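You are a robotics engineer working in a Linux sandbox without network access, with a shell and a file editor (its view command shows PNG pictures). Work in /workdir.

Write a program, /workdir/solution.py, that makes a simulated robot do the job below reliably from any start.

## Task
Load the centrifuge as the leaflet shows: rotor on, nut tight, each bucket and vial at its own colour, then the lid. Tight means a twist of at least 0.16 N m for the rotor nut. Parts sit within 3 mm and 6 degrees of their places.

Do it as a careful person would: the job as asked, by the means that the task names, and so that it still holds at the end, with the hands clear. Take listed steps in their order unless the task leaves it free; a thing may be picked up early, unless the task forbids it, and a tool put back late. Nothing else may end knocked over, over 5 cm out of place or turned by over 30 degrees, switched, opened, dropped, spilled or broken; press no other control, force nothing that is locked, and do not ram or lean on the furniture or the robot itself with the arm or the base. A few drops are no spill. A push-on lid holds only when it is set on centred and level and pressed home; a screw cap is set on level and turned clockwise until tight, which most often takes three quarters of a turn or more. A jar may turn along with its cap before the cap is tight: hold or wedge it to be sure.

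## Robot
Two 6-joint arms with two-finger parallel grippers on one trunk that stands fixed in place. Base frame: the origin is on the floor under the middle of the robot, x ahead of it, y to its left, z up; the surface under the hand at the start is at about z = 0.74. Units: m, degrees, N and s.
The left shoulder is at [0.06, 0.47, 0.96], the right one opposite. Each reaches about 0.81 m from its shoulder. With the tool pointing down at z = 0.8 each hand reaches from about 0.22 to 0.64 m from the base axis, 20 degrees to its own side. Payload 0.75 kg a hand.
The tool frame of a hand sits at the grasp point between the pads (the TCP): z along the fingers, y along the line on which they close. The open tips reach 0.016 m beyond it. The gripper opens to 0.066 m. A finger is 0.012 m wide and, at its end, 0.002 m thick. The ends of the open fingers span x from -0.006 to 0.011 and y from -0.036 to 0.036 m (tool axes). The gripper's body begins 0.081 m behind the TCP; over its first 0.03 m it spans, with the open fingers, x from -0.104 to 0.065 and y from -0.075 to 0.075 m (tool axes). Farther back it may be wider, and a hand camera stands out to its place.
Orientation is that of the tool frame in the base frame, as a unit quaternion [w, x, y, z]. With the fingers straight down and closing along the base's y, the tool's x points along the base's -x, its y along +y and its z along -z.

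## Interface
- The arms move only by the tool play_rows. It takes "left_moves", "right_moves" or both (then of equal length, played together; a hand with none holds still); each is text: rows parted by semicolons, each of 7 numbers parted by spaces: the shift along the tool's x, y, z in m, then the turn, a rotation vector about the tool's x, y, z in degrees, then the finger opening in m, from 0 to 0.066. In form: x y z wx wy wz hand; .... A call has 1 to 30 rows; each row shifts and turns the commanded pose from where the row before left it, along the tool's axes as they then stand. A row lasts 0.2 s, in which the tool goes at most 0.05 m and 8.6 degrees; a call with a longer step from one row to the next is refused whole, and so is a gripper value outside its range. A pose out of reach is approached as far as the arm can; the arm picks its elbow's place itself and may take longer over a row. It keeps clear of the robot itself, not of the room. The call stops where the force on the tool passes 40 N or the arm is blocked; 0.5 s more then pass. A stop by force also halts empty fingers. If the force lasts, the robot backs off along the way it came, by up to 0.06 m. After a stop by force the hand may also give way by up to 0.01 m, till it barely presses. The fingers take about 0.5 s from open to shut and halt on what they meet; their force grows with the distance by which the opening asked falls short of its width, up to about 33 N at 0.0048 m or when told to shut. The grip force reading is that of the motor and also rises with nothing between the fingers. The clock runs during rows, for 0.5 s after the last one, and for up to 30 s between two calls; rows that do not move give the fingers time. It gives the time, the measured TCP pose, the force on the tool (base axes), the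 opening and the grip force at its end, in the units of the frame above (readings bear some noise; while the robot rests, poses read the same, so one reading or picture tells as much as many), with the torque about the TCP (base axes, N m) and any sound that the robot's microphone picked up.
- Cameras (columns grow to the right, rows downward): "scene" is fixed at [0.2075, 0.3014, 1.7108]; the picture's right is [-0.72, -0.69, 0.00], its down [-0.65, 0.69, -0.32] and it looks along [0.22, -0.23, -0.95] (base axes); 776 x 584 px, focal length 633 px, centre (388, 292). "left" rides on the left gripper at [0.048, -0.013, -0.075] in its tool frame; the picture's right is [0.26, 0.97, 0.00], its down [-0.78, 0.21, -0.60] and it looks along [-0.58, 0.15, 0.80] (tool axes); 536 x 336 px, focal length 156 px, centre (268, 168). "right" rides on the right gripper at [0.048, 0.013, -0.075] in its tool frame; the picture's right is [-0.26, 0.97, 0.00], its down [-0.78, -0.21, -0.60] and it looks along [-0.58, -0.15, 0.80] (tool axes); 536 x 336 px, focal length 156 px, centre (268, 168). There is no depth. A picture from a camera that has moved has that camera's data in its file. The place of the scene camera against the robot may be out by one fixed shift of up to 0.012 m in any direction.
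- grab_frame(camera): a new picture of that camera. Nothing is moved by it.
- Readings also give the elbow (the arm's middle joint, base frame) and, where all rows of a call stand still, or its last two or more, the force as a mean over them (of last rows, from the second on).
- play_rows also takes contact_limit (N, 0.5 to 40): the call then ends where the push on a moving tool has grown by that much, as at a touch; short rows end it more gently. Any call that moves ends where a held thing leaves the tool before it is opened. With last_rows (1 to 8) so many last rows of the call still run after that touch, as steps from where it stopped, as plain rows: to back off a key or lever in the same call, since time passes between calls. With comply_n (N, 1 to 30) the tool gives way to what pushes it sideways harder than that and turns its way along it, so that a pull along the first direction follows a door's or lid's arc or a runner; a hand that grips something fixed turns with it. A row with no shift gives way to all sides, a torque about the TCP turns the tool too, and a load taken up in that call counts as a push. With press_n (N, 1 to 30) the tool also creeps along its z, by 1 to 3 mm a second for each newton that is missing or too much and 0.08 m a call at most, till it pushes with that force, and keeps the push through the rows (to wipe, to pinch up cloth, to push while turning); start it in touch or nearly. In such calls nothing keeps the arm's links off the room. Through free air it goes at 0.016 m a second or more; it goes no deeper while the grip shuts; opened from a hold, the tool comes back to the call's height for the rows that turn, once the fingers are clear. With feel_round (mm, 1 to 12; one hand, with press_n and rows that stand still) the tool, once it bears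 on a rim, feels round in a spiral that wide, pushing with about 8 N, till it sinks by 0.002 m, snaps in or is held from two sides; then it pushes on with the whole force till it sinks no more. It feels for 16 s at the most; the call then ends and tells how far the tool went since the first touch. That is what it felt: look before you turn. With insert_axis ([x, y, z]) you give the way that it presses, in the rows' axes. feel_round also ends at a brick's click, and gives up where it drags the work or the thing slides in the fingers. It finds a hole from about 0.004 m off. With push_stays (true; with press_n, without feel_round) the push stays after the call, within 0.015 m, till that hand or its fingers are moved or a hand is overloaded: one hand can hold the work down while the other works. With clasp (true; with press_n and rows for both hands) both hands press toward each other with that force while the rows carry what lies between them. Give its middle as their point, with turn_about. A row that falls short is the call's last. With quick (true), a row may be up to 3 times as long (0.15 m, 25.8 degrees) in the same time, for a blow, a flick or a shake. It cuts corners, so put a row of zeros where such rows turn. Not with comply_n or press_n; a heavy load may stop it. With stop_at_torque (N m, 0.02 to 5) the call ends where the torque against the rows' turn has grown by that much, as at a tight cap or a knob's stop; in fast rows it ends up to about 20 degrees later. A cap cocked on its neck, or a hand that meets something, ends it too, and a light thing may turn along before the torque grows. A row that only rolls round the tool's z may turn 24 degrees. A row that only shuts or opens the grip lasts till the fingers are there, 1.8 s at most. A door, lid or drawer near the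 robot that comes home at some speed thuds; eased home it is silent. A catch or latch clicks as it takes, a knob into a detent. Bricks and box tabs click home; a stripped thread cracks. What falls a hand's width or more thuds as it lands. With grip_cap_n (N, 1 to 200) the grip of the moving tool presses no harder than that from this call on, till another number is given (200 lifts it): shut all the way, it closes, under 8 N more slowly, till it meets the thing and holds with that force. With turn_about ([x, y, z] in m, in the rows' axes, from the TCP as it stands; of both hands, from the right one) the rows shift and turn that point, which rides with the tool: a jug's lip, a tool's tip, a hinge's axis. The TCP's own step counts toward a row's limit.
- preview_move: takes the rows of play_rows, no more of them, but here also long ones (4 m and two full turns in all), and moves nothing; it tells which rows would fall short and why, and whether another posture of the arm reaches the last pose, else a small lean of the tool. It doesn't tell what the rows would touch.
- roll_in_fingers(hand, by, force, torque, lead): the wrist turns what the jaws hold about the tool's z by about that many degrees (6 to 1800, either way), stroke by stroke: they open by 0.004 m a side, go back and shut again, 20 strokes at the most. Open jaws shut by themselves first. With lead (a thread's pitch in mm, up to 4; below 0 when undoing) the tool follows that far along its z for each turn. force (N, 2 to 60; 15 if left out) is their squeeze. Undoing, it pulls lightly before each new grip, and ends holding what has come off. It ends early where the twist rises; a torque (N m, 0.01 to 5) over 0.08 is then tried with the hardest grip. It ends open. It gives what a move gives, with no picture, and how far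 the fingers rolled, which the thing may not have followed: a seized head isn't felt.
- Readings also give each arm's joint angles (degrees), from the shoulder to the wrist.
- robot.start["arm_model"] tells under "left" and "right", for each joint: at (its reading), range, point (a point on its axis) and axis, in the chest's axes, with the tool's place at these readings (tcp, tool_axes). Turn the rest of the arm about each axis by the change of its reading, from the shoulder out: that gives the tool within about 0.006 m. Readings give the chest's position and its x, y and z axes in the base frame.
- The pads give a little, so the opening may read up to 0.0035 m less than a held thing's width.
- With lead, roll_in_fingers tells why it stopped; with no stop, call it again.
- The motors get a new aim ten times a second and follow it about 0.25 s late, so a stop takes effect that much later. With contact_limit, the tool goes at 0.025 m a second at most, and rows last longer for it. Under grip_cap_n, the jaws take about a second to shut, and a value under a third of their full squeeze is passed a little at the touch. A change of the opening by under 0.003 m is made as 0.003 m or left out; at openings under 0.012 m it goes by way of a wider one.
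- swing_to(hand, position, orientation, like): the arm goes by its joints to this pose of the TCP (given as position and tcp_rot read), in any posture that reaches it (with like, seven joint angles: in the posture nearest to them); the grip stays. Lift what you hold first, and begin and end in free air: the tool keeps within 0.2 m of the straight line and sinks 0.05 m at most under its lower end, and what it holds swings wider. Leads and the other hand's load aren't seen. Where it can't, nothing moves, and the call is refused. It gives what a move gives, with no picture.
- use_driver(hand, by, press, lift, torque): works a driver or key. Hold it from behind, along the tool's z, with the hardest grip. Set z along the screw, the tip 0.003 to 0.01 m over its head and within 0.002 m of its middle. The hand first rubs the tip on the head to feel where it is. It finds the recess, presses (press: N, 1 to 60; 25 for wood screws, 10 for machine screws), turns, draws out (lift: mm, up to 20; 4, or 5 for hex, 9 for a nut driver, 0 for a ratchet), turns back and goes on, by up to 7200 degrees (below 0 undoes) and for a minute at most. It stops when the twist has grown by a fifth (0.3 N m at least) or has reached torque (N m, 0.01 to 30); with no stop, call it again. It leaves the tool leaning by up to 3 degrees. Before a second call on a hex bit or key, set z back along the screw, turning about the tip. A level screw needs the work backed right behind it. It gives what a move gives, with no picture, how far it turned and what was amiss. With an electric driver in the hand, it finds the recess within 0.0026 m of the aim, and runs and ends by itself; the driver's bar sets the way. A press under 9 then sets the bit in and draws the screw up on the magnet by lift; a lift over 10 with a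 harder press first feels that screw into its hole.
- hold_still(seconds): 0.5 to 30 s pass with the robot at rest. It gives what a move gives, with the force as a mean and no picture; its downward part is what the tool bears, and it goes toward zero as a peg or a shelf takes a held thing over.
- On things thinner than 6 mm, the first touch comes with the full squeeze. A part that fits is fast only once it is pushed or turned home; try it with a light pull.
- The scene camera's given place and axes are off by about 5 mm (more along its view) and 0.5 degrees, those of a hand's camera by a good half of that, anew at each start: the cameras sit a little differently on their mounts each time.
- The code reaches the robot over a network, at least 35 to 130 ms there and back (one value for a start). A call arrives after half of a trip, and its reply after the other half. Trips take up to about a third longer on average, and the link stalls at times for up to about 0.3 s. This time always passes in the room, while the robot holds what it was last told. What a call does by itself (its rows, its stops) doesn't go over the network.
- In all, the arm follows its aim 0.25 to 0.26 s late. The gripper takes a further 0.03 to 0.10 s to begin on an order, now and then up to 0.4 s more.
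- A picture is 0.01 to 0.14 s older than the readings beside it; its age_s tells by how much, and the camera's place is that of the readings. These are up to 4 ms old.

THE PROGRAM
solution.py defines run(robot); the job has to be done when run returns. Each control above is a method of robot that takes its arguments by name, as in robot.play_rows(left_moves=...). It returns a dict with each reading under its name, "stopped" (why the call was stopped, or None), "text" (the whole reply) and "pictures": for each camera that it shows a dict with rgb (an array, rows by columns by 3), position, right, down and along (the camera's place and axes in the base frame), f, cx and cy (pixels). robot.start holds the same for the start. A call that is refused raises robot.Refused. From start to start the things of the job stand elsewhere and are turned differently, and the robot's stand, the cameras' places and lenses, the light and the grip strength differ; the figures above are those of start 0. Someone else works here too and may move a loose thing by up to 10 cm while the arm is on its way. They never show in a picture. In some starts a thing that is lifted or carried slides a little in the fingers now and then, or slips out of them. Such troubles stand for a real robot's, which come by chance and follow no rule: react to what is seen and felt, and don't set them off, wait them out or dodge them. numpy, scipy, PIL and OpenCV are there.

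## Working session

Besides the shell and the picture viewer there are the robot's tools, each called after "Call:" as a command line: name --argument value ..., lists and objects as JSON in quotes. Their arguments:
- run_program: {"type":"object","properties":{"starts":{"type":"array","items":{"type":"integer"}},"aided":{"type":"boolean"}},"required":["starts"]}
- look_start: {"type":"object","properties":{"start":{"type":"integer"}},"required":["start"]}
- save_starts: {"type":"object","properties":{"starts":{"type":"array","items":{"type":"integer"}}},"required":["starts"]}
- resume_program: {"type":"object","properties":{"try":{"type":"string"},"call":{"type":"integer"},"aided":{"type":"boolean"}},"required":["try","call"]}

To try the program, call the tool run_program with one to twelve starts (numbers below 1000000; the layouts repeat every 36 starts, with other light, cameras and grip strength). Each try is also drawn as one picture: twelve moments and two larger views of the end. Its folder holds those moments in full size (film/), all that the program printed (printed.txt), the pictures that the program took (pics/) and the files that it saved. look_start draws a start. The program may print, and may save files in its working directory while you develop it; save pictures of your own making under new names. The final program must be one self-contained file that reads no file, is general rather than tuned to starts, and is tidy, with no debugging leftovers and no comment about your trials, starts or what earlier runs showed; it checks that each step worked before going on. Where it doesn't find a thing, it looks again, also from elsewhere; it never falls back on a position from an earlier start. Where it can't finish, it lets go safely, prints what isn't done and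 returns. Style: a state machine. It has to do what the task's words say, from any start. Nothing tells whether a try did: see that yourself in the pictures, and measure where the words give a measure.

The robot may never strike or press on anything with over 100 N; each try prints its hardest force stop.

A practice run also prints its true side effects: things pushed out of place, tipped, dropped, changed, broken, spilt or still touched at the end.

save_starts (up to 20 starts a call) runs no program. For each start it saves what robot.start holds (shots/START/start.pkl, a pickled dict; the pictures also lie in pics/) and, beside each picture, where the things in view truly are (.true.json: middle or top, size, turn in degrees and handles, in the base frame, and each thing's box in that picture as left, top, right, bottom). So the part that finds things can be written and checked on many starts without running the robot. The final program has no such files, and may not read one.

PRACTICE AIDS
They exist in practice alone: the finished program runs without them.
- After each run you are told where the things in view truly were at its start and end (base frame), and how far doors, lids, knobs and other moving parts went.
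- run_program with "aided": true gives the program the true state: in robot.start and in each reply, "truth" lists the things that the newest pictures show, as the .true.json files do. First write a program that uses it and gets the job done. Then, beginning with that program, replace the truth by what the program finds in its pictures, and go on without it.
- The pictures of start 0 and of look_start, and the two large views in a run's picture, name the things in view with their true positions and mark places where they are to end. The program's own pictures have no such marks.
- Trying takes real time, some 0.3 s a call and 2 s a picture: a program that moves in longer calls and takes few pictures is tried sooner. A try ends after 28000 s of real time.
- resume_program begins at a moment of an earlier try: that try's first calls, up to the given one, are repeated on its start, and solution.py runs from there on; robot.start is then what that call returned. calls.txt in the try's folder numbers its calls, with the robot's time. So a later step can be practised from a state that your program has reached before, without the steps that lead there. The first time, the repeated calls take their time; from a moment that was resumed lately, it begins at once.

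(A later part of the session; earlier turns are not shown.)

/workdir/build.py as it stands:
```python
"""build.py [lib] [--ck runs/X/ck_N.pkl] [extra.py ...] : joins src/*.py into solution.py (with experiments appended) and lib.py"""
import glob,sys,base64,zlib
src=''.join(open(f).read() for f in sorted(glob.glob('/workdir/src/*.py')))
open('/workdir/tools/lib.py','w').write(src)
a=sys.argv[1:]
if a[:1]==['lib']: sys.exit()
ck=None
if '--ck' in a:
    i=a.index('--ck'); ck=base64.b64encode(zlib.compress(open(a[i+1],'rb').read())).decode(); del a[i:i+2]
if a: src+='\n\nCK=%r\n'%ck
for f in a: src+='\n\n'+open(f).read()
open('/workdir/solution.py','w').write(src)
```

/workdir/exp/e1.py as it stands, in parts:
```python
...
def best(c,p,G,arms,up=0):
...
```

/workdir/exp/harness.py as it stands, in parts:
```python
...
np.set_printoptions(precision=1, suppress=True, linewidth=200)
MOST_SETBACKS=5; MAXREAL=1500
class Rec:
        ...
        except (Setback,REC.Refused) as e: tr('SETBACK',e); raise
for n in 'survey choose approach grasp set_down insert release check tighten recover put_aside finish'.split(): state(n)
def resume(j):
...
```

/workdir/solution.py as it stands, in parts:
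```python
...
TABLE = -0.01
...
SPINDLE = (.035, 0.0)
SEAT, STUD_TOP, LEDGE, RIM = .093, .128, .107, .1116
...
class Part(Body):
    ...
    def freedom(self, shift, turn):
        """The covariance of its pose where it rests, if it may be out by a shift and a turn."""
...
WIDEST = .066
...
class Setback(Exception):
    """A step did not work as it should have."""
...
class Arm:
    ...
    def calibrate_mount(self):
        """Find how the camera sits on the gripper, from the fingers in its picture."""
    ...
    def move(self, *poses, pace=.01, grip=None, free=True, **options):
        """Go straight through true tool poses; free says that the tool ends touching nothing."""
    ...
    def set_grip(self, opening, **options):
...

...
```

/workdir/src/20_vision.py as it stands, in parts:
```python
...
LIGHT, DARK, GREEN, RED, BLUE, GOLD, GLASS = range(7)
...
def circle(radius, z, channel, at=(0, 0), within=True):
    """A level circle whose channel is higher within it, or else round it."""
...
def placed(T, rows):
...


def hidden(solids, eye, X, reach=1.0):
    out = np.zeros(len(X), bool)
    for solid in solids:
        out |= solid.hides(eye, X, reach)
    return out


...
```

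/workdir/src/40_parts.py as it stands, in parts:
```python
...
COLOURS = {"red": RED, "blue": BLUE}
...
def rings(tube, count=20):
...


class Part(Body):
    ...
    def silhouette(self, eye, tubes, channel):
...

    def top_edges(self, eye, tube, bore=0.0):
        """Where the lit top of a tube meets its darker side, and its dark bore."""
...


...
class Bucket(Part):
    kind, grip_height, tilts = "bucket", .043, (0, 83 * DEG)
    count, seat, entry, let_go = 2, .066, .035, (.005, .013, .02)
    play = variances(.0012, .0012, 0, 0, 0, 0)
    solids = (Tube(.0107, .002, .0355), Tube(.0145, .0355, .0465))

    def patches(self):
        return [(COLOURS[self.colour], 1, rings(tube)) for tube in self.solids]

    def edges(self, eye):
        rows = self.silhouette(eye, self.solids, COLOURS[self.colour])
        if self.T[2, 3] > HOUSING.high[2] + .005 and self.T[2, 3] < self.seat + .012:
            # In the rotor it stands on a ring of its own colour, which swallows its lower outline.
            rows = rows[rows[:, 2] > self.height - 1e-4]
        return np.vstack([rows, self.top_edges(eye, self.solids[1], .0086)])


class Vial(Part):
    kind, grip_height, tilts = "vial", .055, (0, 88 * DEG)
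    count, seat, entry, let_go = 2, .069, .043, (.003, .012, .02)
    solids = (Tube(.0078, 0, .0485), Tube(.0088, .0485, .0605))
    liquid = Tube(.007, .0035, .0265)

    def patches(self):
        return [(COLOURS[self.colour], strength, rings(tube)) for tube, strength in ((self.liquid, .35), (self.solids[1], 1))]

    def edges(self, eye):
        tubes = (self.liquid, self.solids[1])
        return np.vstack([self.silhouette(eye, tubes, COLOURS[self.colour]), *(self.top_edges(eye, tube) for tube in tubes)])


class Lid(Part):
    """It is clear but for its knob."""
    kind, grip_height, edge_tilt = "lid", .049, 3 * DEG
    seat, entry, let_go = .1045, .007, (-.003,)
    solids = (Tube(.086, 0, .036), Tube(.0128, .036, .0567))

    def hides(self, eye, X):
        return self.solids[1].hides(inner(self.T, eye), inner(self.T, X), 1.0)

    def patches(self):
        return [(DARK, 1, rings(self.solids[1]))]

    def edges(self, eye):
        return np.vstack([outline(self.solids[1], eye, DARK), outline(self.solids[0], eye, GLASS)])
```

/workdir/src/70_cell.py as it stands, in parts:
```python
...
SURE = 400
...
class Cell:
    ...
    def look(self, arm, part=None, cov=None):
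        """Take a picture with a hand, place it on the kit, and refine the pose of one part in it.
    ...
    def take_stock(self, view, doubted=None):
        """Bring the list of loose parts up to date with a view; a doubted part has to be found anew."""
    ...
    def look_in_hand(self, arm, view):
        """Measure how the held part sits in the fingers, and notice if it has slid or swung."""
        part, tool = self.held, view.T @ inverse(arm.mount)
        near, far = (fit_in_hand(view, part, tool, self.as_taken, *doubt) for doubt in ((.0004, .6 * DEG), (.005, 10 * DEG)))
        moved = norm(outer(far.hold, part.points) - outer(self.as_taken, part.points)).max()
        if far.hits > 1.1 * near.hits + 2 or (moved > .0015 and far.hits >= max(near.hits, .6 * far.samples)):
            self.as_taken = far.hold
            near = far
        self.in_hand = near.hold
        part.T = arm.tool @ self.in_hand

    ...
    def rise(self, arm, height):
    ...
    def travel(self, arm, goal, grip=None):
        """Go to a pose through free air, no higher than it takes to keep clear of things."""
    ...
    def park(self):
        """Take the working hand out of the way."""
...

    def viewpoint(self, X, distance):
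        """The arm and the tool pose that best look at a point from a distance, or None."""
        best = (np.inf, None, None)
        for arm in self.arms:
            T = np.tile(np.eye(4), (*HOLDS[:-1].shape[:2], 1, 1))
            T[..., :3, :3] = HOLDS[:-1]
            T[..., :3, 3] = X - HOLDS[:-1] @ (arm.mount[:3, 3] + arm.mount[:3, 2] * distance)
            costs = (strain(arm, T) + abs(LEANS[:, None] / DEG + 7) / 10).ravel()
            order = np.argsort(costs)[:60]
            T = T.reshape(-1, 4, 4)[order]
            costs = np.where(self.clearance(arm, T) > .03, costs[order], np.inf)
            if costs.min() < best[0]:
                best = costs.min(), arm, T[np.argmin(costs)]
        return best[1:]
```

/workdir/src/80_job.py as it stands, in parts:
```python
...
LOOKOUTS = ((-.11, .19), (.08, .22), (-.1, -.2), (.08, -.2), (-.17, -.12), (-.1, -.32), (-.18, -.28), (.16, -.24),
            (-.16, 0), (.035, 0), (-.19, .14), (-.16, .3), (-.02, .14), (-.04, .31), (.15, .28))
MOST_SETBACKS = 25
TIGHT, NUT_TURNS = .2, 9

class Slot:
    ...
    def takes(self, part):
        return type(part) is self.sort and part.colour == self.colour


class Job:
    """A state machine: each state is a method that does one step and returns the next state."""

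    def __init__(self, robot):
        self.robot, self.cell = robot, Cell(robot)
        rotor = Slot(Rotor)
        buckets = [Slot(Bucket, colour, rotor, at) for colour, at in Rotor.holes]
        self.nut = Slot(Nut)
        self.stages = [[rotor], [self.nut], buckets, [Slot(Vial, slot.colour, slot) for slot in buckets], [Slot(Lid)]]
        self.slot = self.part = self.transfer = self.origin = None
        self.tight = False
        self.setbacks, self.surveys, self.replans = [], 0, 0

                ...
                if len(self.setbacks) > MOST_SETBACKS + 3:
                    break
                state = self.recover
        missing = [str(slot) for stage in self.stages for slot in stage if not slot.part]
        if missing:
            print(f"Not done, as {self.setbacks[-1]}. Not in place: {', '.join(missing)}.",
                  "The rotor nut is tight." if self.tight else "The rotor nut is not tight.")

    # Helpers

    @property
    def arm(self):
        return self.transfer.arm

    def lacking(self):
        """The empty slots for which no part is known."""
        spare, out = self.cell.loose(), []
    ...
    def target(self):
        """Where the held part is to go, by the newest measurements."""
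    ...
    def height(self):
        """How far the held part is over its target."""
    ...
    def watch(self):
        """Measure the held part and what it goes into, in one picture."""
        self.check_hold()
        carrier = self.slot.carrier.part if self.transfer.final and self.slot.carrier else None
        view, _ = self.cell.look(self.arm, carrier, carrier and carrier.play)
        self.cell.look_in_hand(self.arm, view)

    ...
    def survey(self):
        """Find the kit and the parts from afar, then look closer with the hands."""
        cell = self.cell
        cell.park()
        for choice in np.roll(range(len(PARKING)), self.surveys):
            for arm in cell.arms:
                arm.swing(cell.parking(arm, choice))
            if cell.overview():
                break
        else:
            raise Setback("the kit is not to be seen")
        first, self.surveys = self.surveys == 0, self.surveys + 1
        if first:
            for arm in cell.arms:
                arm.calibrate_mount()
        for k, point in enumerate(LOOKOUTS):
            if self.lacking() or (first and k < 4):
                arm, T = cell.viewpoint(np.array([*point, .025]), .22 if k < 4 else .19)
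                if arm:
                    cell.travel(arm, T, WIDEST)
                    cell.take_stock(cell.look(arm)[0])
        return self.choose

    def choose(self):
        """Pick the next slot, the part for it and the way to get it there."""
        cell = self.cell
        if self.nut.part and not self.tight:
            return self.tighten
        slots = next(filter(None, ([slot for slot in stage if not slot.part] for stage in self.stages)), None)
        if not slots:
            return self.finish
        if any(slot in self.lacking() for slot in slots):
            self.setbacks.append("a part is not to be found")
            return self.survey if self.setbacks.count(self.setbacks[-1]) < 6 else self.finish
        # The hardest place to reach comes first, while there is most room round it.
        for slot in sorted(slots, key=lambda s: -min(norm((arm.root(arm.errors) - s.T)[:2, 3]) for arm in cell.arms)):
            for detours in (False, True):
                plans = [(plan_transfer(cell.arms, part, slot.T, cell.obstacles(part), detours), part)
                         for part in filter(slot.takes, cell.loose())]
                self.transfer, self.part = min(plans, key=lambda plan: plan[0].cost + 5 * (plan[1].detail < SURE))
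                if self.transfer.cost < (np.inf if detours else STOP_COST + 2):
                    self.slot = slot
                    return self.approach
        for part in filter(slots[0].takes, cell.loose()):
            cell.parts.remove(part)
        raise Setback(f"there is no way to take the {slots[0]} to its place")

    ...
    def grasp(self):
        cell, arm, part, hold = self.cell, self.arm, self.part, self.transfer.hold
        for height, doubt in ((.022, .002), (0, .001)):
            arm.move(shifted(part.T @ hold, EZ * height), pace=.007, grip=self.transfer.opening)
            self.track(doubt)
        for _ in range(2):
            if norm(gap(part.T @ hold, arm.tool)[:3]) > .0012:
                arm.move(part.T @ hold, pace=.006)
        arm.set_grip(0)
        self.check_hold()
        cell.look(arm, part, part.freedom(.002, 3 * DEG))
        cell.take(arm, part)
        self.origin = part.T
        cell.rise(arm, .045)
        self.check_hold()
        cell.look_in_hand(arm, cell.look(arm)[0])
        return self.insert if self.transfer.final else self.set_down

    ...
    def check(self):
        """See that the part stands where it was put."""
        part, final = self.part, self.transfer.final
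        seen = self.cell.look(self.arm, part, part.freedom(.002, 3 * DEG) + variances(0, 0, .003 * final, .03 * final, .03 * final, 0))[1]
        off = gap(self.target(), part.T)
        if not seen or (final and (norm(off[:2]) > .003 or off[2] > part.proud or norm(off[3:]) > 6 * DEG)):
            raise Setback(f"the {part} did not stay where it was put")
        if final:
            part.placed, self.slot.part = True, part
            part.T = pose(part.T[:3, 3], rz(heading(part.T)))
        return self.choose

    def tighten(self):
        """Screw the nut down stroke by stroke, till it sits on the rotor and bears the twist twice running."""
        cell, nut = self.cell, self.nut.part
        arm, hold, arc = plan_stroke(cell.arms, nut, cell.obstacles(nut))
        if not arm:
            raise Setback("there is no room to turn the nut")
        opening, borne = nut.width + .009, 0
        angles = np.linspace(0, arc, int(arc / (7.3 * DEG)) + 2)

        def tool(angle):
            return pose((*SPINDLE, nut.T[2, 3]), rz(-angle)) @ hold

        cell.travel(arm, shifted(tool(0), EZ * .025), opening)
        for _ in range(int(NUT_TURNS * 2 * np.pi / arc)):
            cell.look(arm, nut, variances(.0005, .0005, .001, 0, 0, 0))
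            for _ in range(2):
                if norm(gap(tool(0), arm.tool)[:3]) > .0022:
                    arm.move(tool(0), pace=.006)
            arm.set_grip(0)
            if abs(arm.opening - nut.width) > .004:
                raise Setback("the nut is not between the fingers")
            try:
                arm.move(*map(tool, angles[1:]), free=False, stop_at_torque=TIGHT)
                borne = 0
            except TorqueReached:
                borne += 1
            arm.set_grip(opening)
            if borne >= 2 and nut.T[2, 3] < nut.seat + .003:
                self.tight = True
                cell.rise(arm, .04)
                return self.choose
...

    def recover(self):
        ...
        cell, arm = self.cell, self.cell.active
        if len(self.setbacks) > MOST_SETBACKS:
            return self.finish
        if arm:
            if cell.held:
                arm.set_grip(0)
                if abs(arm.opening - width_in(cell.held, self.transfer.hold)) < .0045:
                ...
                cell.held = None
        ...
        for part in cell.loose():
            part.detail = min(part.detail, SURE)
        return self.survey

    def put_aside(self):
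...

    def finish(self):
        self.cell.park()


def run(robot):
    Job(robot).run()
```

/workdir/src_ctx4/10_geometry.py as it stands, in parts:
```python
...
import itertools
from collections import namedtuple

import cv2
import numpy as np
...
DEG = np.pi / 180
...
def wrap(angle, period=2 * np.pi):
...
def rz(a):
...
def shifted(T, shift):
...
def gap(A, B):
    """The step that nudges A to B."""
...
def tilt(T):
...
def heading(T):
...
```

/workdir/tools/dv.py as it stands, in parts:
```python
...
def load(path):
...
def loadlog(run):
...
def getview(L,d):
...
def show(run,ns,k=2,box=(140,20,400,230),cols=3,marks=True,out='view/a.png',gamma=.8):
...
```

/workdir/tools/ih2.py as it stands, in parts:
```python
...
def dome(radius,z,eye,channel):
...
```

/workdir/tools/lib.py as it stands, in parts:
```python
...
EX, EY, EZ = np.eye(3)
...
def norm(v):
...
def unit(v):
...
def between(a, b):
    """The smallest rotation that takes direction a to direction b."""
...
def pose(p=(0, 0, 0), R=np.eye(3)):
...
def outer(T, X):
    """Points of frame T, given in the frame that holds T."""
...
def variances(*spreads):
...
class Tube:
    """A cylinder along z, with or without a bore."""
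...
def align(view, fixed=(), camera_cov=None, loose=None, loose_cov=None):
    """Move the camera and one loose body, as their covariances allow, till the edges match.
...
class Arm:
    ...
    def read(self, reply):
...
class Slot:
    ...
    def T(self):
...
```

View /workdir/view/a.png

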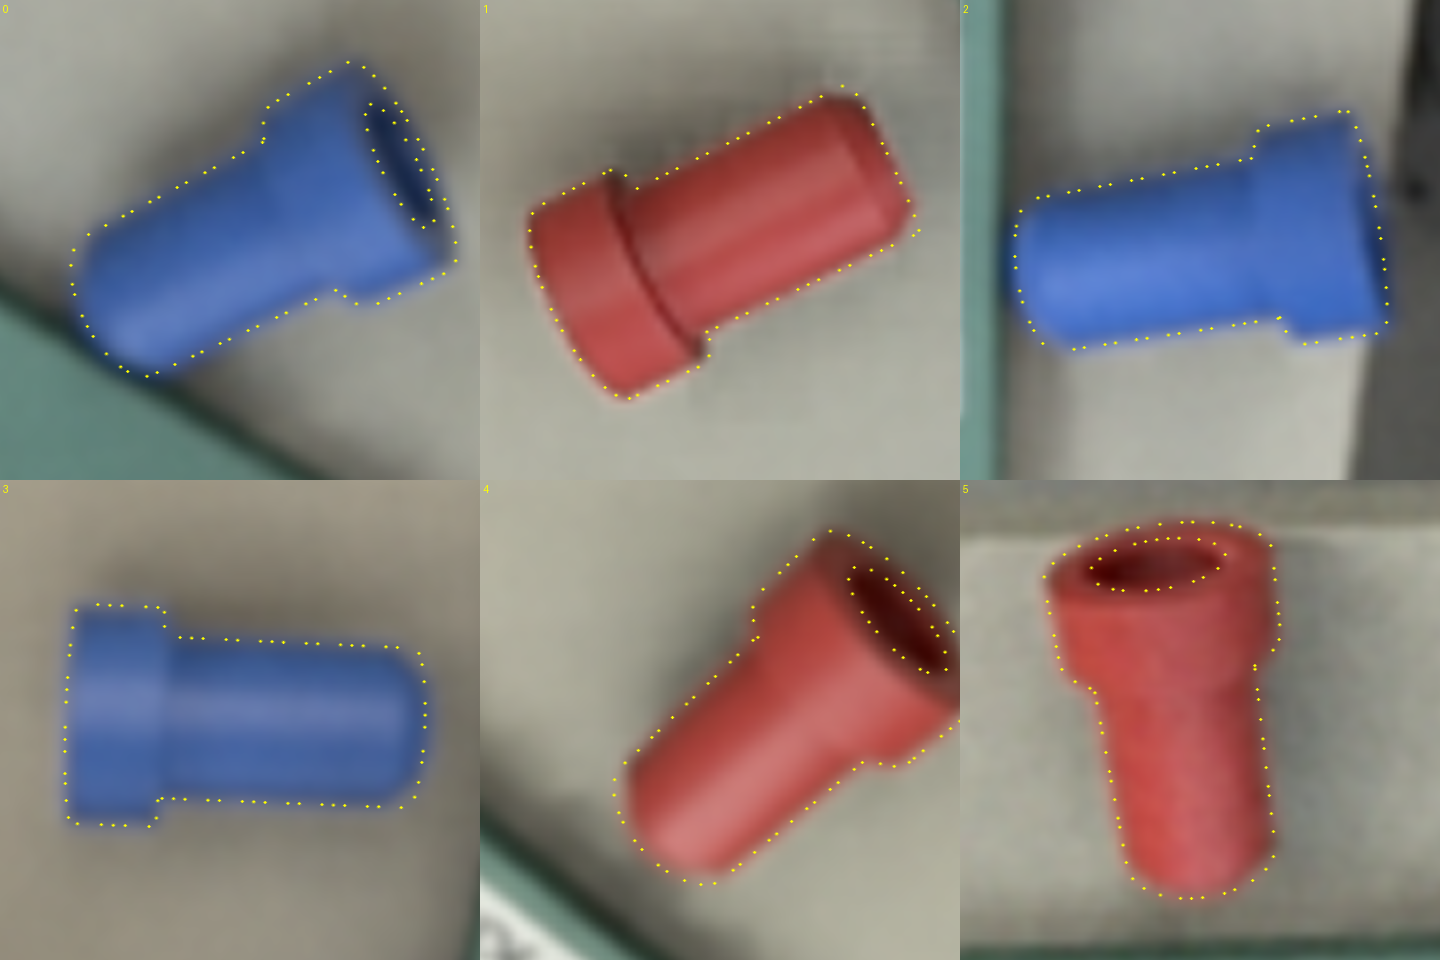

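```bash
cd /workdir && python - <<'E'
import re
def sub(f,a,b):
    s=open(f).read(); assert s.count(a)==1,(f,a,s.count(a)); open(f,'w').write(s.replace(a,b))
sub('src/20_vision.py','''def hidden(solids''','''def dome(radius, eye, channel):
    """The silhouette of the lower half of a ball that rests on the origin."""
    towards = eye - EZ * radius
    share = radius / norm(towards)
    rows = placed(pose(EZ * radius + towards * share ** 2, between(EZ, unit(towards))),
                  circle(radius * np.sqrt(max(1 - share ** 2, 0)), 0, channel))
    return rows[rows[:, 2] < radius]


def hidden(solids''')
sub('src/40_parts.py','''solids = (Tube(.0107, .002, .0355), Tube(.0145, .0355, .0465))''','''solids = (Tube(.008, 0, .0035), Tube(.0107, .0035, .0355), Tube(.0145, .0355, .0465))''')
sub('src/40_parts.py','''self.top_edges(eye, self.solids[1], .0086)''','''self.top_edges(eye, self.solids[2], .0086)''')
s=open('src/40_parts.py').read()
a=s.index('    liquid = Tube(.007'); b=s.index('class Lid')
s=s[:a]+'''    liquids = {"red": Tube(.007, .006, .04), "blue": Tube(.007, .006, .0265)}

    def patches(self):
        return [(COLOURS[self.colour], strength, rings(tube))
                for tube, strength in ((self.liquids[self.colour], .35), (self.solids[1], 1))]

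    def edges(self, eye):
        tubes, channel = (self.liquids[self.colour], self.solids[1]), COLOURS[self.colour]
        rows = self.silhouette(eye, tubes, channel)
        # From the side the round foot shows by its liquid, from above by its milky glass.
        foot = dome(.0072, eye, channel) if self.lying else dome(.0078, eye, LIGHT)
        return np.vstack([rows[rows[:, 2] > .0065], foot, *(self.top_edges(eye, tube) for tube in tubes)])


'''+s[b:]
open('src/40_parts.py','w').write(s)
E
python build.py lib && cd tools && python inhand.py 022_start7 | cut -c1-330; cat det.py
```

```text
211 blue bucket |-2.2 -0.4 2.2 88% |-1.8 -0.4 1.7 89% |-2.6 -0.4 1.7 80% |-1.5 -0.2 1.2 66% |-1.8 -0.1 1.3 69% |1.0 -0.2 0.7 75%
238 red bucket |0.0 0.7 1.9 69% |-0.1 0.8 2.1 77% |-0.1 0.8 1.9 76% |-0.1 0.7 2.0 78% |1.3 0.1 1.5 73% |1.5 0.2 1.3 67%
262 red bucket |-0.2 0.5 0.6 69% |-0.2 0.7 0.8 73% |-0.2 0.6 0.7 69% |-0.2 0.6 0.7 66%
283 red bucket |-0.3 -0.6 0.7 64% |-1.0 -1.6 1.3 71% |-0.4 -0.7 0.9 52% |-0.0 -0.5 0.8 51% |3.4 -0.3 1.2 60% |-0.0 -0.2 0.6 79%
310 blue bucket |-1.0 1.0 1.9 66% |-1.4 1.4 2.4 72% |-1.4 1.4 2.3 66% |-0.5 1.4 2.0 74% |-0.0 0.5 1.8 58% |0.9 0.4 1.5 63%
337 blue vial |-0.1 -1.1 -0.5 76% |-0.8 -0.4 -0.1 77% B(0.3 -0.2 92%) |-0.2 0.3 -0.1 76% B(0.5 -0.2 85%) |-1.4 -0.6 -0.0 77% B(0.5 -0.2 94%) |-0.3 -0.5 -0.5 66% B(4.0 -1.5 69%) |0.6 0.2 -0.2 87% B(1.1 -2.0 50%)
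362 red vial |-0.1 -1.3 -0.7 66% |0.3 -0.5 -0.8 66% B(-0.8 -0.3 90%) |-0.1 -0.4 -0.7 71% B(-0.8 -0.4 90%) |-0.3 0.0 -0.7 61% B(-0.7 -0.5 96%) |0.4 0.1 -0.9 53% B(-1.6 0.9 50%) |-1.1 0.2 -0.4 52% B(-1.9 0.4 50%)
387 blue vial |-0.4 0.3 -0.4 56% |-0.4 0.3 -0.2 59% B(1.5 1.3 91%) |-0.2 0.4 -0.9 60% B(1.3 1.0 88%) |-0.0 0.6 -0.6 65% B(1.3 1.1 76%) |0.7 0.4 -0.0 64% B(-0.7 1.9 55%) |3.7 0.0 0.2 67% B(0.4 1.1 44%)
411 red vial |-0.7 0.5 -0.0 57% |-1.7 -1.1 0.3 62% B(2.6 -0.5 82%) |-1.7 -1.1 0.4 59% B(2.7 -0.4 86%) |-0.6 -1.2 0.3 59% B(2.6 -0.4 72%) |-1.5 -1.3 0.4 57% B(-0.3 -0.0 19%) |-1.1 -0.9 0.2 61% B(2.8 -0.3 83%) |-1.8 -1.2 -0.1 51% B(2.7 0.1 96%) |-3.0 -1.3 -0.1 54% B(4.1 -1.0 88%) |-2.7 -0.8 -0.4 50% B(3.6 -0.6 77%) |-3.0 -1.3 0.1 
459 lid |0.2 0.0 -0.1 68% |1.1 0.3 -0.4 73% |1.1 0.2 -0.4 75% |1.0 0.1 -0.3 76% |0.5 0.2 -0.1 78% |0.1 0.3 -0.1 80%
from data import *
from multiprocessing import Pool
VI=eval(sys.argv[1]); cv2.setNumThreads(1)
def one(run):
    s,parts,views,L,V=loadrun(run); kit=Kit(); out=[]
    for vi,v in list(enumerate(views))[VI]:
        vis=[q for q in parts if v.sees(outer(q.T,q.points[-20:]) if q.info['tilt']<10 else q.middle[None],[b for b in v.blockers if isinstance(b,Part) and norm(b.middle-q.middle)<.012][0] if vi else None).mean()>.8 and (vi==0 or norm(q.middle-v.eye)<.3)]
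        t=time.time(); F=Search(v,kit,[]).find(); t=time.time()-t; used=set(); msg=[]; errs=[0]
        for p in F:
            c=[q for q in parts if str(q)==str(p) and norm(q.middle-p.middle)<.02]; d='%.0f %d/%d %.1f d%.0f'%(*p.dbg,p.detail)
            if not c: msg.append('FALSE %s %s at %s'%(p,d,(p.middle*1000).round())); continue
            q=c[0]; used.add(q); e=(p.middle-q.middle)*1000; errs.append(norm(e))
            if norm(e)>6 or abs(tilt(p.T)/DEG-q.info['tilt'])>15: msg.append('%s e%s t%.0f/%d %s'%(p,e.round(),tilt(p.T)/DEG,q.info['tilt'],d))
        miss=[str(q) for q in vis if q not in used]
        if miss or msg or t>5: out.append('%s %d %.1fs med %.1f miss %s %s'%(run[-3:],vi,t,np.median(errs),miss,'; '.join(msg)))
    return out
for o in Pool(2).map(one,RUNS if len(sys.argv)<3 else [r for r in RUNS if r[-3:] in sys.argv[2:]]):
    for l in o: print(l[:330])
```

```bash
cd /workdir && grep -n -B14 -A3 "left the tool" runs/0{19,20,21}_start0/trace.txt | cut -d/ -f2- | cut -c1-200 | head -70
```

```text
021_start0/trace.txt-12- 14 == approach t24 rotor[  95. -222.   12.] t0 d609
021_start0/trace.txt-13- 14   plan right lean 15 cost 6.2 op46 [-152.    0.    0.] 0.0 False
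021_start0/trace.txt-14- 16   look 66/86 d[0.  0.2 0.6]0.1
021_start0/trace.txt-15- 16   stock - [] + []
021_start0/trace.txt-16- 16 == grasp t34 
021_start0/trace.txt-17- 17   move err [ 0.6 -0.2  0. ] 0.1 F [1.4 0.3 4. ] tq0.08 op46.0
021_start0/trace.txt-18- 18   look 66/84 d[-0.  -0.  -0.2]0.1 rotor 471/497 [ 0.1 -0.1  0. ]0.1 z-0.0
021_start0/trace.txt-19- 19   move err [0.2 0.1 0.2] 0.2 F [2.9 1.6 4. ] tq0.09 op46.0
021_start0/trace.txt-20- 20   look 61/69 d[-0.2 -0.   0.2]0.1 rotor 398/434 [-0. -0.  0.]0.0 z-0.0
021_start0/trace.txt-21- 22   look 61/69 d[-0.   0.1  0.1]0.0 rotor 357/384 [-0. -0.  0.]0.0 z-0.0
021_start0/trace.txt-22- 23   move err [-1.4 -0.2 -5.7] 0.6 F [ 3.3  0.4 -9.1] tq-0.04 op31.2
021_start0/trace.txt-23- 24   look 42/58 d[ 0.2 -0.2  0.4]0.1
021_start0/trace.txt-24- 24     held 359/385 358/385[-0.  -0.  -0.1][-0.2 -0.3 -0.1]
021_start0/trace.txt-25- 24 == set_down t43 
021_start0/trace.txt:26: 25    !! [('stopped', 'stopped in row 10 (right hand): the held thing left the tool; the commanded pose is now the measured one'), ('stopped in row 10 (right hand)', 'the held
021_start0/trace.txt:27: 25 SETBACK the right arm was stopped: stopped in row 10 (right hand): the held thing left the tool; the commanded pose is now the measured one
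021_start0/trace.txt-28- 25 == recover t47 
021_start0/trace.txt-29- 28   move err [-1.6  3.5  5. ] 1.2 F [-13.1 -13.6  -5. ] tq0.00 op6.0
021_start0/trace.txt-30- 28 == survey t51 
--
021_start0/trace.txt-417-475   move err [-0.6 -0.5 -0.6] 0.2 F [-9.3 10.8 -0.8] tq-0.02 op34.7
021_start0/trace.txt-418-476   look 557/666 d[-0.1 -0.  -0.1]0.0 rotor nut 91/99 [-0.2 -0.   0.1]0.0 z118.3
021_start0/trace.txt-419-478   move err [0.4 0.7 0.3] 1.7 F [-17.4  11.5  -1.8] tq0.16 op24.6
021_start0/trace.txt-420-480   move err [0.4 0.1 0.6] 0.2 F [-12.8  15.8  -1.3] tq-0.08 op34.7
021_start0/trace.txt-421-481   look 570/669 d[-0.1 -0.3  0.2]0.1 rotor nut 95/102 [ 0. -0.  0.]0.0 z118.3
021_start0/trace.txt-422-483   move err [0.5 0.8 0.9] 1.4 F [-15.5  11.5   0. ] tq0.19 op24.6
021_start0/trace.txt-423-485   move err [ 1.3  0.7 -0.1] 0.3 F [-12.3  15.8  -1.6] tq-0.09 op34.7
021_start0/trace.txt-424-486   look 568/665 d[-0.2 -0.   0. ]0.1 rotor nut 93/102 [ 0.1  0.  -0. ]0.0 z118.3
021_start0/trace.txt-425-488   move err [0.7 1.9 0.6] 1.6 F [-15.4  11.7   0.4] tq0.20 op24.6
021_start0/trace.txt-426-490   move err [-1.  -1.4  0.5] 0.3 F [-12.2  16.7  -0.8] tq-0.11 op34.7
021_start0/trace.txt-427-491   look 571/675 d[-0.1  0.   0.1]0.1 rotor nut 94/100 [-0. -0.  0.]0.0 z118.3
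021_start0/trace.txt-428-493   move err [0.6 1.9 0.5] 1.6 F [-16.   11.    0.5] tq0.18 op24.6
021_start0/trace.txt-429-495   move err [ 0.3 -0.4 -1.5] 0.2 F [ 4.1 -4.1  2.3] tq0.05 op34.7
021_start0/trace.txt-430-496   look 551/660 d[ 0.  -0.1 -0.1]0.1 rotor nut 97/101 [ 0.1  0.  -0.1]0.0 z118.3
021_start0/trace.txt:431:498    !! [('stopped', 'stopped in row 25 (left hand): the held thing left the tool; the commanded pose is now the measured one'), ('stopped in row 25 (left hand)', 'the held 
021_start0/trace.txt:432:498 SETBACK the left arm was stopped: stopped in row 25 (left hand): the held thing left the tool; the commanded pose is now the measured one
021_start0/trace.txt-433-498 == recover t1101 
021_start0/trace.txt-434-500   move err [-2.9  0.1  8.3] 0.8 F [-13.7   9.6  -1.9] tq0.06 op6.0
021_start0/trace.txt-435-500 == survey t1104 
--
021_start0/trace.txt-641-833   move err [ 0.6  0.8 -1. ] 1.0 F [-15.7  11.6  -0.3] tq0.25 op24.8
021_start0/trace.txt-642-835   move err [-0.   0.5  0.2] 0.5 F [-12.5  15.6  -0.4] tq-0.09 op34.7
021_start0/trace.txt-643-836   look 574/667 d[-0.1  0.1  0.2]0.1 rotor nut 96/102 [ 0.  0. -0.]0.0 z118.2
021_start0/trace.txt-644-838   move err [ 0.3 -0.5 -0.3] 0.7 F [-15.4  11.7  -0.9] tq0.21 op24.6
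021_start0/trace.txt-645-840   move err [ 0.6 -0.5 -0.4] 0.4 F [-12.5  15.6  -1.6] tq-0.05 op34.7
021_start0/trace.txt-646-841   look 560/666 d[-0.4 -0.  -0.1]0.1 rotor nut 92/101 [-0.1 -0.   0.1]0.0 z118.3
021_start0/trace.txt-647-843   move err [0.4 0.8 0.1] 0.9 F [-16.6   9.5  -0.5] tq0.17 op24.6
021_start0/trace.txt-648-845   move err [-0.3  0.2  1.2] 0.1 F [-10.   12.5   0.8] tq0.02 op34.7
021_start0/trace.txt-649-846   look 574/674 d[-0.1 -0.1 -0.1]0.1 rotor nut 96/102 [-0. -0.  0.]0.0 z118.3
021_start0/trace.txt-650-848   move err [0.7 0.4 0.6] 0.9 F [-16.9  12.7   0.3] tq0.18 op24.6
021_start0/trace.txt-651-850   move err [ 0.8 -0.3  0.3] 0.1 F [-11.1  13.6  -1. ] tq-0.03 op34.7
021_start0/trace.txt-652-850 SETBACK the nut does not get tight
021_start0/trace.txt-653-850 == recover t2058 
021_start0/trace.txt-654-850 == finish t2058 
021_start0/trace.txt:655:851 END real 3402 of 3483 ['the right arm was stopped: stopped in row 10 (right hand): the held thing left the tool; the commanded pose is now the measured one', 'the rotor nu
```

```bash
cd /workdir && grep -A1 "== check" runs/022_start7/trace.txt | grep look | cut -c1-150; cd tools; python -c "
from dv import *
show('022_start7',[351,376,401,449],k=4,box=(190,40,350,190),cols=4,gamma=.8)"; python - <<'E'
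import re
s=open('/workdir/tools/det.py').read()
s=s.replace("d='%.0f %d/%d %.1f d%.0f'%(*p.dbg,p.detail)","d='d%.0f'%p.detail")
open('/workdir/tools/det.py','w').write(s)
E
time python det.py "slice(0,6)"
```

```text
225   look 454/548 d[0.6 0.2 0.2]0.1 bucket 53/81 [ 0.1  0.3 -0.8]1.0 z65.2
252   look 568/630 d[-0.1  0.1  0. ]0.1 bucket 63/84 [-0.4  0.1 -0.3]1.0 z65.7
271   look 160/206 d[ 0.1 -0.1 -0.2]0.1 bucket 91/95 [-0.4 -0.   0. ]0.0 z0.0
297   look 481/664 d[-0.   0.1  0.1]0.1 bucket 61/77 [-1.1 -1.2 -1.4]0.8 z64.6
324   look 533/595 d[-0.2  0.  -0.1]0.0 bucket 59/84 [ 0.1 -0.9  0. ]0.9 z66.0
351   look 340/474 d[0.  0.6 0.5]0.1 vial 27/37 [-1.   1.3 -0.2]1.1 z68.8
376   look 388/582 d[-0.   0.   0.2]0.1 vial 25/36 [-0.7  1.  -0.4]0.9 z68.6
401   look 435/621 d[ 0.2 -0.   0.4]0.1 vial 21/29 [-0.6  0.4 -0.9]0.6 z68.1
449   look 460/660 d[-0.2 -0.2  0.5]0.1 vial 23/30 [-0.6  0.2 -1.3]0.6 z67.7
473   look 435/703 d[-0.2  0.2  0.1]0.0 lid 118/152 [ 1.  -0.5 -0.9]0.4 z103.6
108 5 3.7s med 0.6 miss [] FALSE rotor nut d377 at [ 177. -380.    2.]
109 0 3.2s med 0.6 miss [] rotor nut e[ 0.  1. -1.] t48/90 d568
109 1 2.7s med 0.8 miss [] rotor nut e[ 0.  1. -2.] t48/90 d393
109 2 2.0s med 0.7 miss [] rotor nut e[ 2. -4. 10.] t89/90 d273
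110 2 1.9s med 0.6 miss ['lid'] 
111 5 5.3s med 0.8 miss [] 
112 3 2.2s med 2.3 miss [] rotor nut e[-0.  1. -4.] t6/48 d568
112 4 3.0s med 1.7 miss [] FALSE blue bucket d131 at [  64. -218.   13.]
113 0 4.4s med 1.9 miss ['red bucket', 'rotor nut'] 
113 2 3.8s med 1.5 miss ['lid'] 
113 3 3.2s med 1.0 miss [] FALSE blue bucket d312 at [   2. -225.   23.]
115 2 2.4s med 0.7 miss ['lid'] 
116 5 6.1s med 1.5 miss [] 
118 2 3.5s med 0.8 miss ['lid'] 
118 4 2.4s med 1.1 miss [] FALSE rotor nut d314 at [ 188. -390.    1.]
121 5 6.9s med 1.7 miss [] 
123 0 3.4s med 1.9 miss [] rotor nut e[-2. -6. 10.] t50/49 d537
123 5 2.7s med 2.6 miss [] FALSE red vial d262 at [ -90. -292.    9.]; FALSE rotor nut d344 at [ 111. -409.    1.]
127 2 3.7s med 1.5 miss ['red vial', 'red vial', 'lid'] FALSE blue bucket d251 at [-119.  242.   13.]
131 0 4.8s med 0.6 miss ['red vial'] 
131 2 2.7s med 0.6 miss ['lid'] 
132 4 3.3s med 0.5 miss [] FALSE red vial d136 at [ -31. -172.   30.]
132 5 6.0s med 0.8 miss [] red bucket e[-3. 15. -9.] t82/0 d172
134 2 2.5s med 1.3 miss ['lid'] 
134 4 5.5s med 1.4 miss [] blue bucket e[ -9.  12. -10.] t82/0 d144
134 5 2.5s med 3.2 miss [] red bucket e[-3.  5. -2.] t84/83 d848
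135 2 1.4s med 1.9 miss ['lid'] 
135 5 4.0s med 2.1 miss [] FALSE rotor nut d252 at [ 186. -387.    1.]
137 0 3.1s med 2.0 miss ['red vial', 'lid'] FALSE red vial d376 at [-146.  179.    9.]
137 3 2.8s med 2.3 miss [] rotor nut e[-2.  2. -4.] t8/49 d596
141 4 3.2s med 2.1 miss [] FALSE blue bucket d186 at [  61. -213.   14.]
141 5 4.4s med 2.1 miss [] red bucket e[-12.   3.  -9.] t84/0 d158
143 2 1.8s med 1.1 miss ['lid'] 
real	3m30.908s
user	6m33.477s
sys	0m0.901s
```

View /workdir/view/a.png

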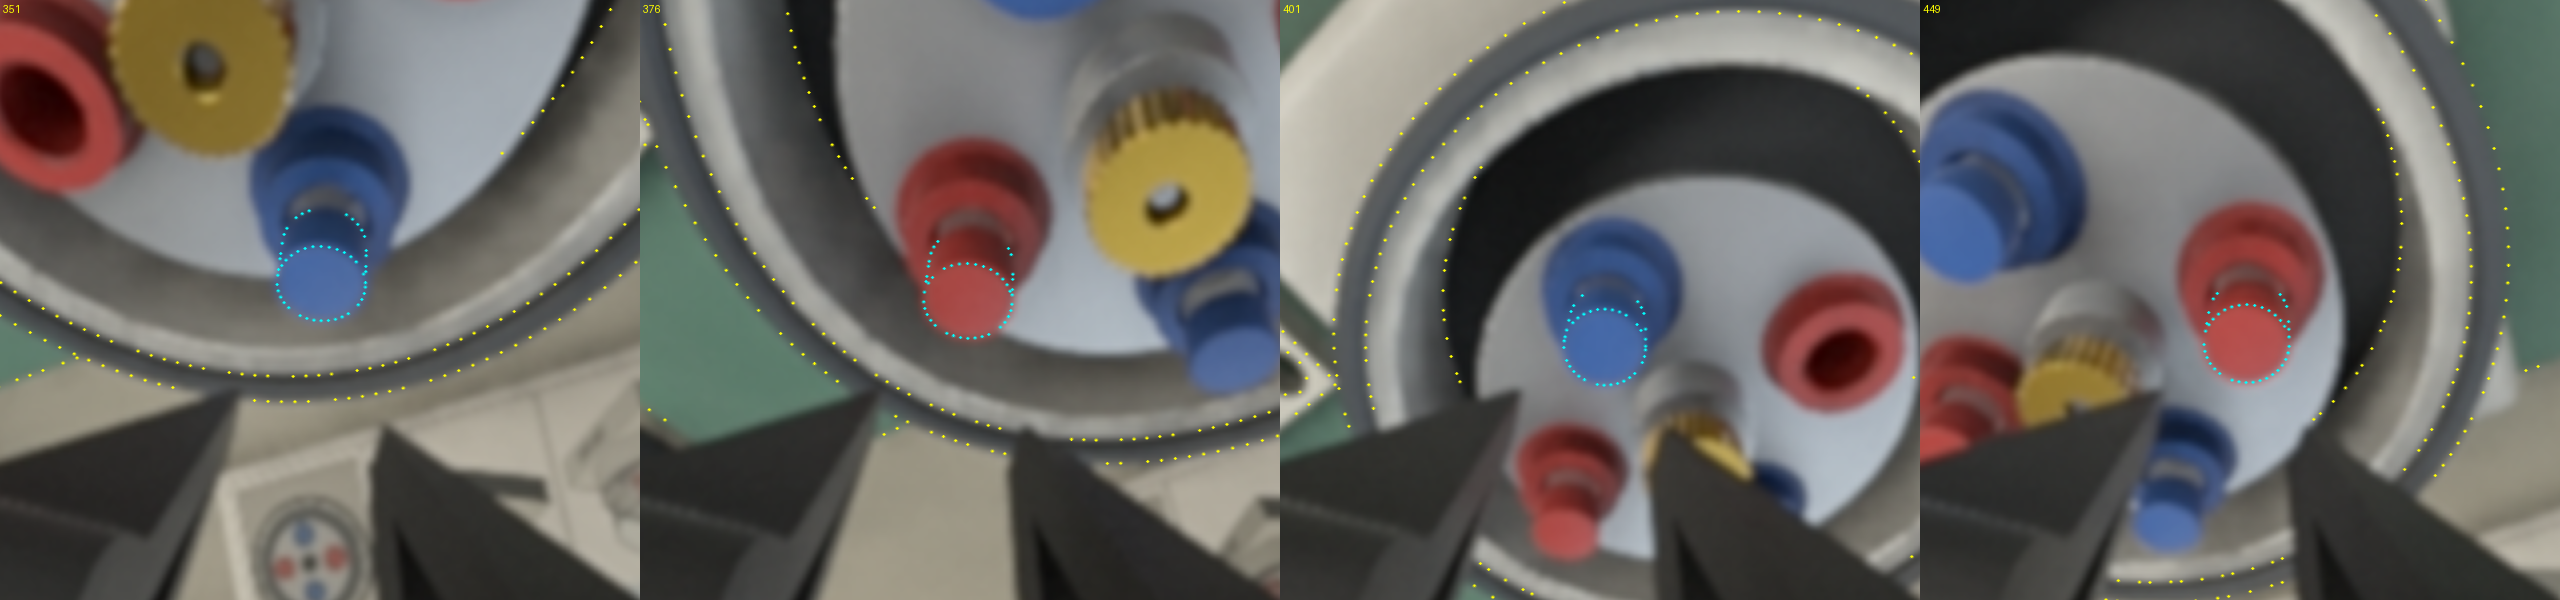

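```bash
cd /workdir/tools && cat > slots.py <<'E'
from dv import *
run=sys.argv[1]; L=loadlog(run); VV=load(f'/workdir/runs/{run}/views.pkl')
for d in VV:
    if d['n'] not in map(int,sys.argv[2:]): continue
    v,bs=getview(L,d); r=[x for x in v.blockers if isinstance(x,Rotor)][0]; line=str(d['n'])
    for col,at in r.holes:
        H=outer(r.T,(*at,0)); there=[b for b in v.blockers if isinstance(b,(Bucket,Vial)) and norm(b.T[:2,3]-H[:2])<.008]
        for sort in (Bucket,Vial):
            have=[b for b in there if type(b) is sort]
            if sort is Vial and not there: continue
            if sort is Bucket and len(there)==2: continue
            xy=H[:2] if sort is Bucket else [b for b in there if type(b) is Bucket][0].T[:2,3]
            p=sort(pose((*xy,sort.seat)),col); keep=v.blockers; v.blockers=[b for b in keep if b not in have]
            f=align(v,loose=p,loose_cov=variances(.0012,.0012,.001,0,0,0)); v.blockers=keep
            line+='  %s%s %d/%d'%(sort.kind[0].upper() if have else sort.kind[0],'+' if have else '-',f.hits[1],f.samples[1])
    print(line)
E
python slots.py 022_start7 225 252 297 324 351 376 401 449
```

```text
225  b- 0/0  B+ 70/81  v- 9/57  b- 31/91  b- 28/78
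252  b- 15/84  B+ 48/53  v- 5/40  B+ 67/84  v- 7/60  b- 0/0
297  b- 38/85  B+ 50/56  v- 3/41  B+ 0/0  v- 0/0  B+ 71/78  v- 1/55
324  B+ 73/83  v- 2/53  B+ 5/5  v- 0/0  B+ 65/79  v- 11/47  B+ 48/53  v- 2/44
351  B+ 0/0  v- 0/0  V+ 37/50  B+ 65/86  v- 4/50  B+ 31/51  v- 7/30
376  B+ 39/58  v- 7/34  V+ 40/52  V+ 33/44  B+ 60/85  v- 0/51
401  V+ 32/40  V+ 0/0  V+ 26/32  B+ 67/71  v- 2/51
449  V+ 45/49  V+ 32/38  V+ 0/0  V+ 33/51
```

```bash
cd /workdir && awk '/== tighten/,/== choose/' runs/022_start7/trace.txt | awk '/look/{printf "%s ", $NF} /!!/{printf "STOP "} /STAB/{printf "%s| ", $(NF-1)}'; echo; grep "== " runs/022_start7/trace.txt | head -14; grep -h "rotor nut" runs/021_start7/trace.txt | head -20 | cut -c1-140
```

```text
z121.9 z122.3 z122.2 z122.1 z121.8 z121.6 z121.2 z120.9 z120.6 z120.2 z119.8 z119.4 z119.0 z118.8 z118.4 z118.2 z117.8 z117.3 z117.1 STOP z117.1 STOP 
 93 == choose t138 
 93 == tighten t138 
198 == choose t380 
198 == approach t380 blue bucket[-117. -111.   21.] t0 d615
200 == choose t386 
200 == approach t386 blue bucket[-118. -115.   21.] t0 d850
202 == grasp t391 
211 == insert t402 
222 == release t415 
224 == check t419 blue bucket[78. -1. 89.] t0 d774
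225 == choose t419 
225 == approach t419 red bucket[ -25. -163.   21.] t0 d537
228 == choose t429 
228 == approach t429 red bucket[ -28. -160.   21.] t0 d841
  3   stock - [] + ['blue vial[-136.  194.   30.] t0 d668', 'red bucket[-154. -284.   21.] t0 d642', 'red bucket[ -29. -161.   21.] t0 d624'
 40 == approach t56 rotor nut[-141.  315.   -2.] t1 d562
 45   look 7/7 d[ 0.   0.4 -0.7]0.0 rotor nut 55/82 [-0.   0.1 -0. ]2.3 z-10.8
 47   look 5/5 d[-0.1 -0.3 -0.5]0.0 rotor nut 64/90 [-0.2  1.3 -0.5]5.0 z-11.4
 49   look 9/9 d[-0.1  0.1  0.1]0.8 rotor nut 55/87 [0.1 0.7 0.9]1.4 z-10.4
 59 == check t95 rotor nut[-126.   91.    8.] t0 d717
 60   look 93/112 d[ 0.4  0.1 -0. ]0.1 rotor nut 59/77 [ 0.1 -0.2  0. ]0.0 z0.0
 60 == approach t95 rotor nut[-126.   90.    8.] t0 d717
 64   look 187/195 d[-0.4 -0.1 -0.1]0.2 rotor nut 82/89 [-0.4 -0.1  0. ]0.0 z0.0
 66   look 141/159 d[-0.4 -0.2  0.1]0.2 rotor nut 93/97 [-0.5 -0.1  0. ]0.0 z0.0
 69   look 142/162 d[-0.1  0.  -0.1]0.1 rotor nut 90/93 [ 0.2 -0.   0. ]0.0 z0.0
 92 == check t138 rotor nut[ 35.  -0. 130.] t0 d895
 93   look 710/916 d[-0.2 -0.5  0.1]0.1 rotor nut 66/83 [ 1.  -0.2 -0.4]0.7 z121.6
 95   look 791/913 d[ 0.  -1.1  0. ]0.3 rotor nut 78/87 [-0.4  0.5  0.3]0.0 z121.9
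 97   look 641/787 d[ 0.1  0.2 -0.1]0.1 rotor nut 86/99 [-0.1  0.2  0.5]0.0 z122.4
102   look 638/800 d[-0.4 -0.4 -0.3]0.2 rotor nut 87/99 [-0.2 -0.2  0. ]0.0 z122.4
107   look 647/807 d[-0.1 -0.3  0.1]0.1 rotor nut 86/98 [-0.2 -0.1 -0.1]0.0 z122.3
112   look 633/791 d[-0.3 -0.5 -0.3]0.2 rotor nut 87/100 [-0.1 -0.2 -0.2]0.0 z122.2
118   look 666/812 d[-0.1 -0.3  0.2]0.1 rotor nut 83/97 [-0.1 -0.1 -0.2]0.0 z122.0
123   look 621/793 d[-0.2 -0.2 -0.1]0.1 rotor nut 90/99 [-0.1 -0.  -0.2]0.0 z121.8
```

```bash
cd /workdir && python - <<'E'
def sub(f,a,b):
    s=open(f).read(); assert s.count(a)==1,(f,a,s.count(a)); open(f,'w').write(s.replace(a,b))
J='src/80_job.py'
sub('src/70_cell.py','(moved > .0015 and','(moved > .003 and')
sub(J,'TIGHT, NUT_TURNS = .2, 9','''# The twist that counts as tight, and a lesser one for fingers that slip on the nut before that.
TIGHT, JUST_TIGHT, NUT_TURNS = .2, .17, 10''')
sub(J,'''        return type(part) is self.sort and part.colour == self.colour
''','''        return type(part) is self.sort and part.colour == self.colour

    def holds(self, part):
        off = part.T[:3, 3] - self.T[:3, 3]
        turn = abs(wrap(heading(part.T), np.pi)) * part.keyed
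        return self.takes(part) and norm(off[:2]) < .0035 and off[2] < part.proud and max(tilt(part.T), turn) < 6 * DEG

    def fill(self, part):
        self.part, part.placed = part, True
        part.T = pose(part.T[:3, 3], rz(heading(part.T)))
''')
s=open(J).read()
a=s.index('        self.tight = False'); b=s.index('    # Helpers')
s=s[:a]+'''        self.screwed = self.tight = False
        self.setbacks, self.surveys, self.replans = [], 0, 0

    def run(self):
        state = self.survey
        while state:
            try:
                state = state()
            except (Setback, self.robot.Refused, np.linalg.LinAlgError) as setback:
                self.setbacks.append(str(setback))
                state = {MOST_SETBACKS + 3: self.finish, MOST_SETBACKS + 4: None}.get(len(self.setbacks), self.recover)
        missing = [str(slot) for stage in self.stages for slot in stage if not slot.part]
        if missing:
            print(f"Not done, as {self.setbacks[-1]}. Not in place: {', '.join(missing)}.")
        if not self.tight:
            print("Not done: the rotor nut was not felt to be tight.")

'''+s[b:]
a=s.index('        carrier = self.slot.carrier.part if'); b=s.index('        view, _ = self.cell.look(self.arm, carrier')
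s=s[:a]+'''        in_sight = self.transfer.final and self.slot.carrier and self.height() > self.part.entry + .012
        carrier = self.slot.carrier.part if in_sight else None
'''+s[b:]
a=s.index('        first, self.surveys = '); b=s.index('    def choose')
s=s[:a]+'''        self.surveys += 1
        if self.slot:
            return self.review
        for arm in cell.arms:
            arm.calibrate_mount()
        return self.search

    def review(self):
        """Look into the bowl, and see which places of the present stage are truly filled."""
        cell = self.cell
        view = cell.look_at(np.array([*SPINDLE, RIM]), .17)
        for slot in next(stage for stage in self.stages if self.slot in stage) if view else ():
            part = slot.part or slot.sort(slot.T, slot.colour)
            before = part.T
            fit = align(view, loose=part, loose_cov=part.freedom(.0012, 3 * DEG) + variances(0, 0, part.proud / 3, 0, 0, 0))
            share = fit.hits[1] / fit.samples[1] if fit.samples[1] >= 25 else .45
            if share > .55 and slot.holds(part):
                cell.parts = [other for other in cell.parts if not slot.holds(other) and other is not part] + [part]
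                slot.fill(part)
            elif share < .3 and slot.part:
                cell.parts.remove(part)
                slot.part = None
            else:
                part.T = before
        return self.search

    def search(self):
        """Look closer with the hands: once all round the board, and further on while a part is lacking."""
        for k, point in enumerate(LOOKOUTS):
            if self.lacking() or (k < 4 and not self.slot):
                view = self.cell.look_at(np.array([*point, .025]), .22 if k < 4 else .19)
                if view:
                    self.cell.take_stock(view)
        return self.choose

'''+s[b:]
open(J,'w').write(s)
sub(J,'"""Find the kit and the parts from afar, then look closer with the hands."""','"""Find the kit and the parts from afar."""')
sub(J,'''        if self.nut.part and not self.tight:
            return self.tighten
''','''        if len(self.setbacks) > MOST_SETBACKS:
            return self.finish
        if self.nut.part and not self.screwed:
            return self.tighten
''')
s=open(J).read()
a=s.index('        off = gap(self.target(), part.T)'); b=s.index('    def tighten')
s=s[:a]+'''        if not seen or (final and not self.slot.holds(part)):
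            raise Setback(f"the {part} did not stay where it was put")
        if final:
            self.slot.fill(part)
        return self.review if final and all(slot.part for slot in self.stages[-2]) and not self.stages[-1][0].part else self.choose

'''+s[b:]
open(J,'w').write(s)
sub(J,"opening, borne = nut.width + .009, 0","opening, borne, levels = nut.width + .009, 0, []")
sub(J,'''            for _ in range(2):
                if norm(gap(tool(0), arm.tool)[:3]) > .0022:''','''            levels.append(nut.T[2, 3])
            seated = levels[-1] < nut.seat + .003
            stalled = seated * sum(level < levels[-1] + .0004 for level in levels)
            for _ in range(2):
                if norm(gap(tool(0), arm.tool)[:3]) > .0022:''')
sub(J,'stop_at_torque=TIGHT)','stop_at_torque=TIGHT if stalled < 5 else JUST_TIGHT)')
sub(J,'''            if borne >= 2 and nut.T[2, 3] < nut.seat + .003:
                self.tight = True
''','''            self.tight = seated and borne >= 2
            if self.tight or stalled > 12:
                self.screwed = True
''')
sub(J,'''        if len(self.setbacks) > MOST_SETBACKS:
            return self.finish
        if arm:
''','''        if arm:
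''')
sub(J,'''            part.detail = min(part.detail, SURE)
        return self.survey
''','''            part.detail = min(part.detail, SURE)
        return self.survey if len(self.setbacks) <= MOST_SETBACKS else self.finish
''')
sub(J,'''    def finish(self):
        self.cell.park()
''','''    def finish(self):
        """Lower whatever is still held till it touches, let go, and take the hand clear."""
        cell, arm = self.cell, self.cell.active
        if cell.held:
            with suppress(Setback):
                arm.move(shifted(arm.tool, EZ * (TABLE - (arm.tool @ cell.in_hand)[2, 3])), free=False, contact_limit=10)
            arm.set_grip(min(arm.opening + .01, WIDEST))
            cell.held = None
            cell.rise(arm, .06)
        cell.park()
''')
sub('src/10_geometry.py','from collections import namedtuple\n','from collections import namedtuple\nfrom contextlib import suppress\n')
s=open('src/70_cell.py').read()
s=s.replace('''    def viewpoint(self, X, distance):
        """The arm and the tool pose that best look at a point from a distance, or None."""''','''    def look_at(self, X, distance):
        """A view of a point from a distance, by the hand that gets there best, or None.""" ''').replace('or None.""" ','or None."""')
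s=s.replace('''        return best[1:]
''','''        _, arm, T = best
        if arm:
            self.travel(arm, T, WIDEST)
            return self.look(arm)[0]
        return None
''')
open('src/70_cell.py','w').write(s)
sub('exp/harness.py',"'survey choose","'survey review search choose")
sub('exp/harness.py',"MOST_SETBACKS=5; MAXREAL=1500","MOST_SETBACKS=6; MAXREAL=2100")
E
python build.py exp/harness.py && python -c "import ast;ast.parse(open('solution.py').read())"
```

```text
(no output)
```

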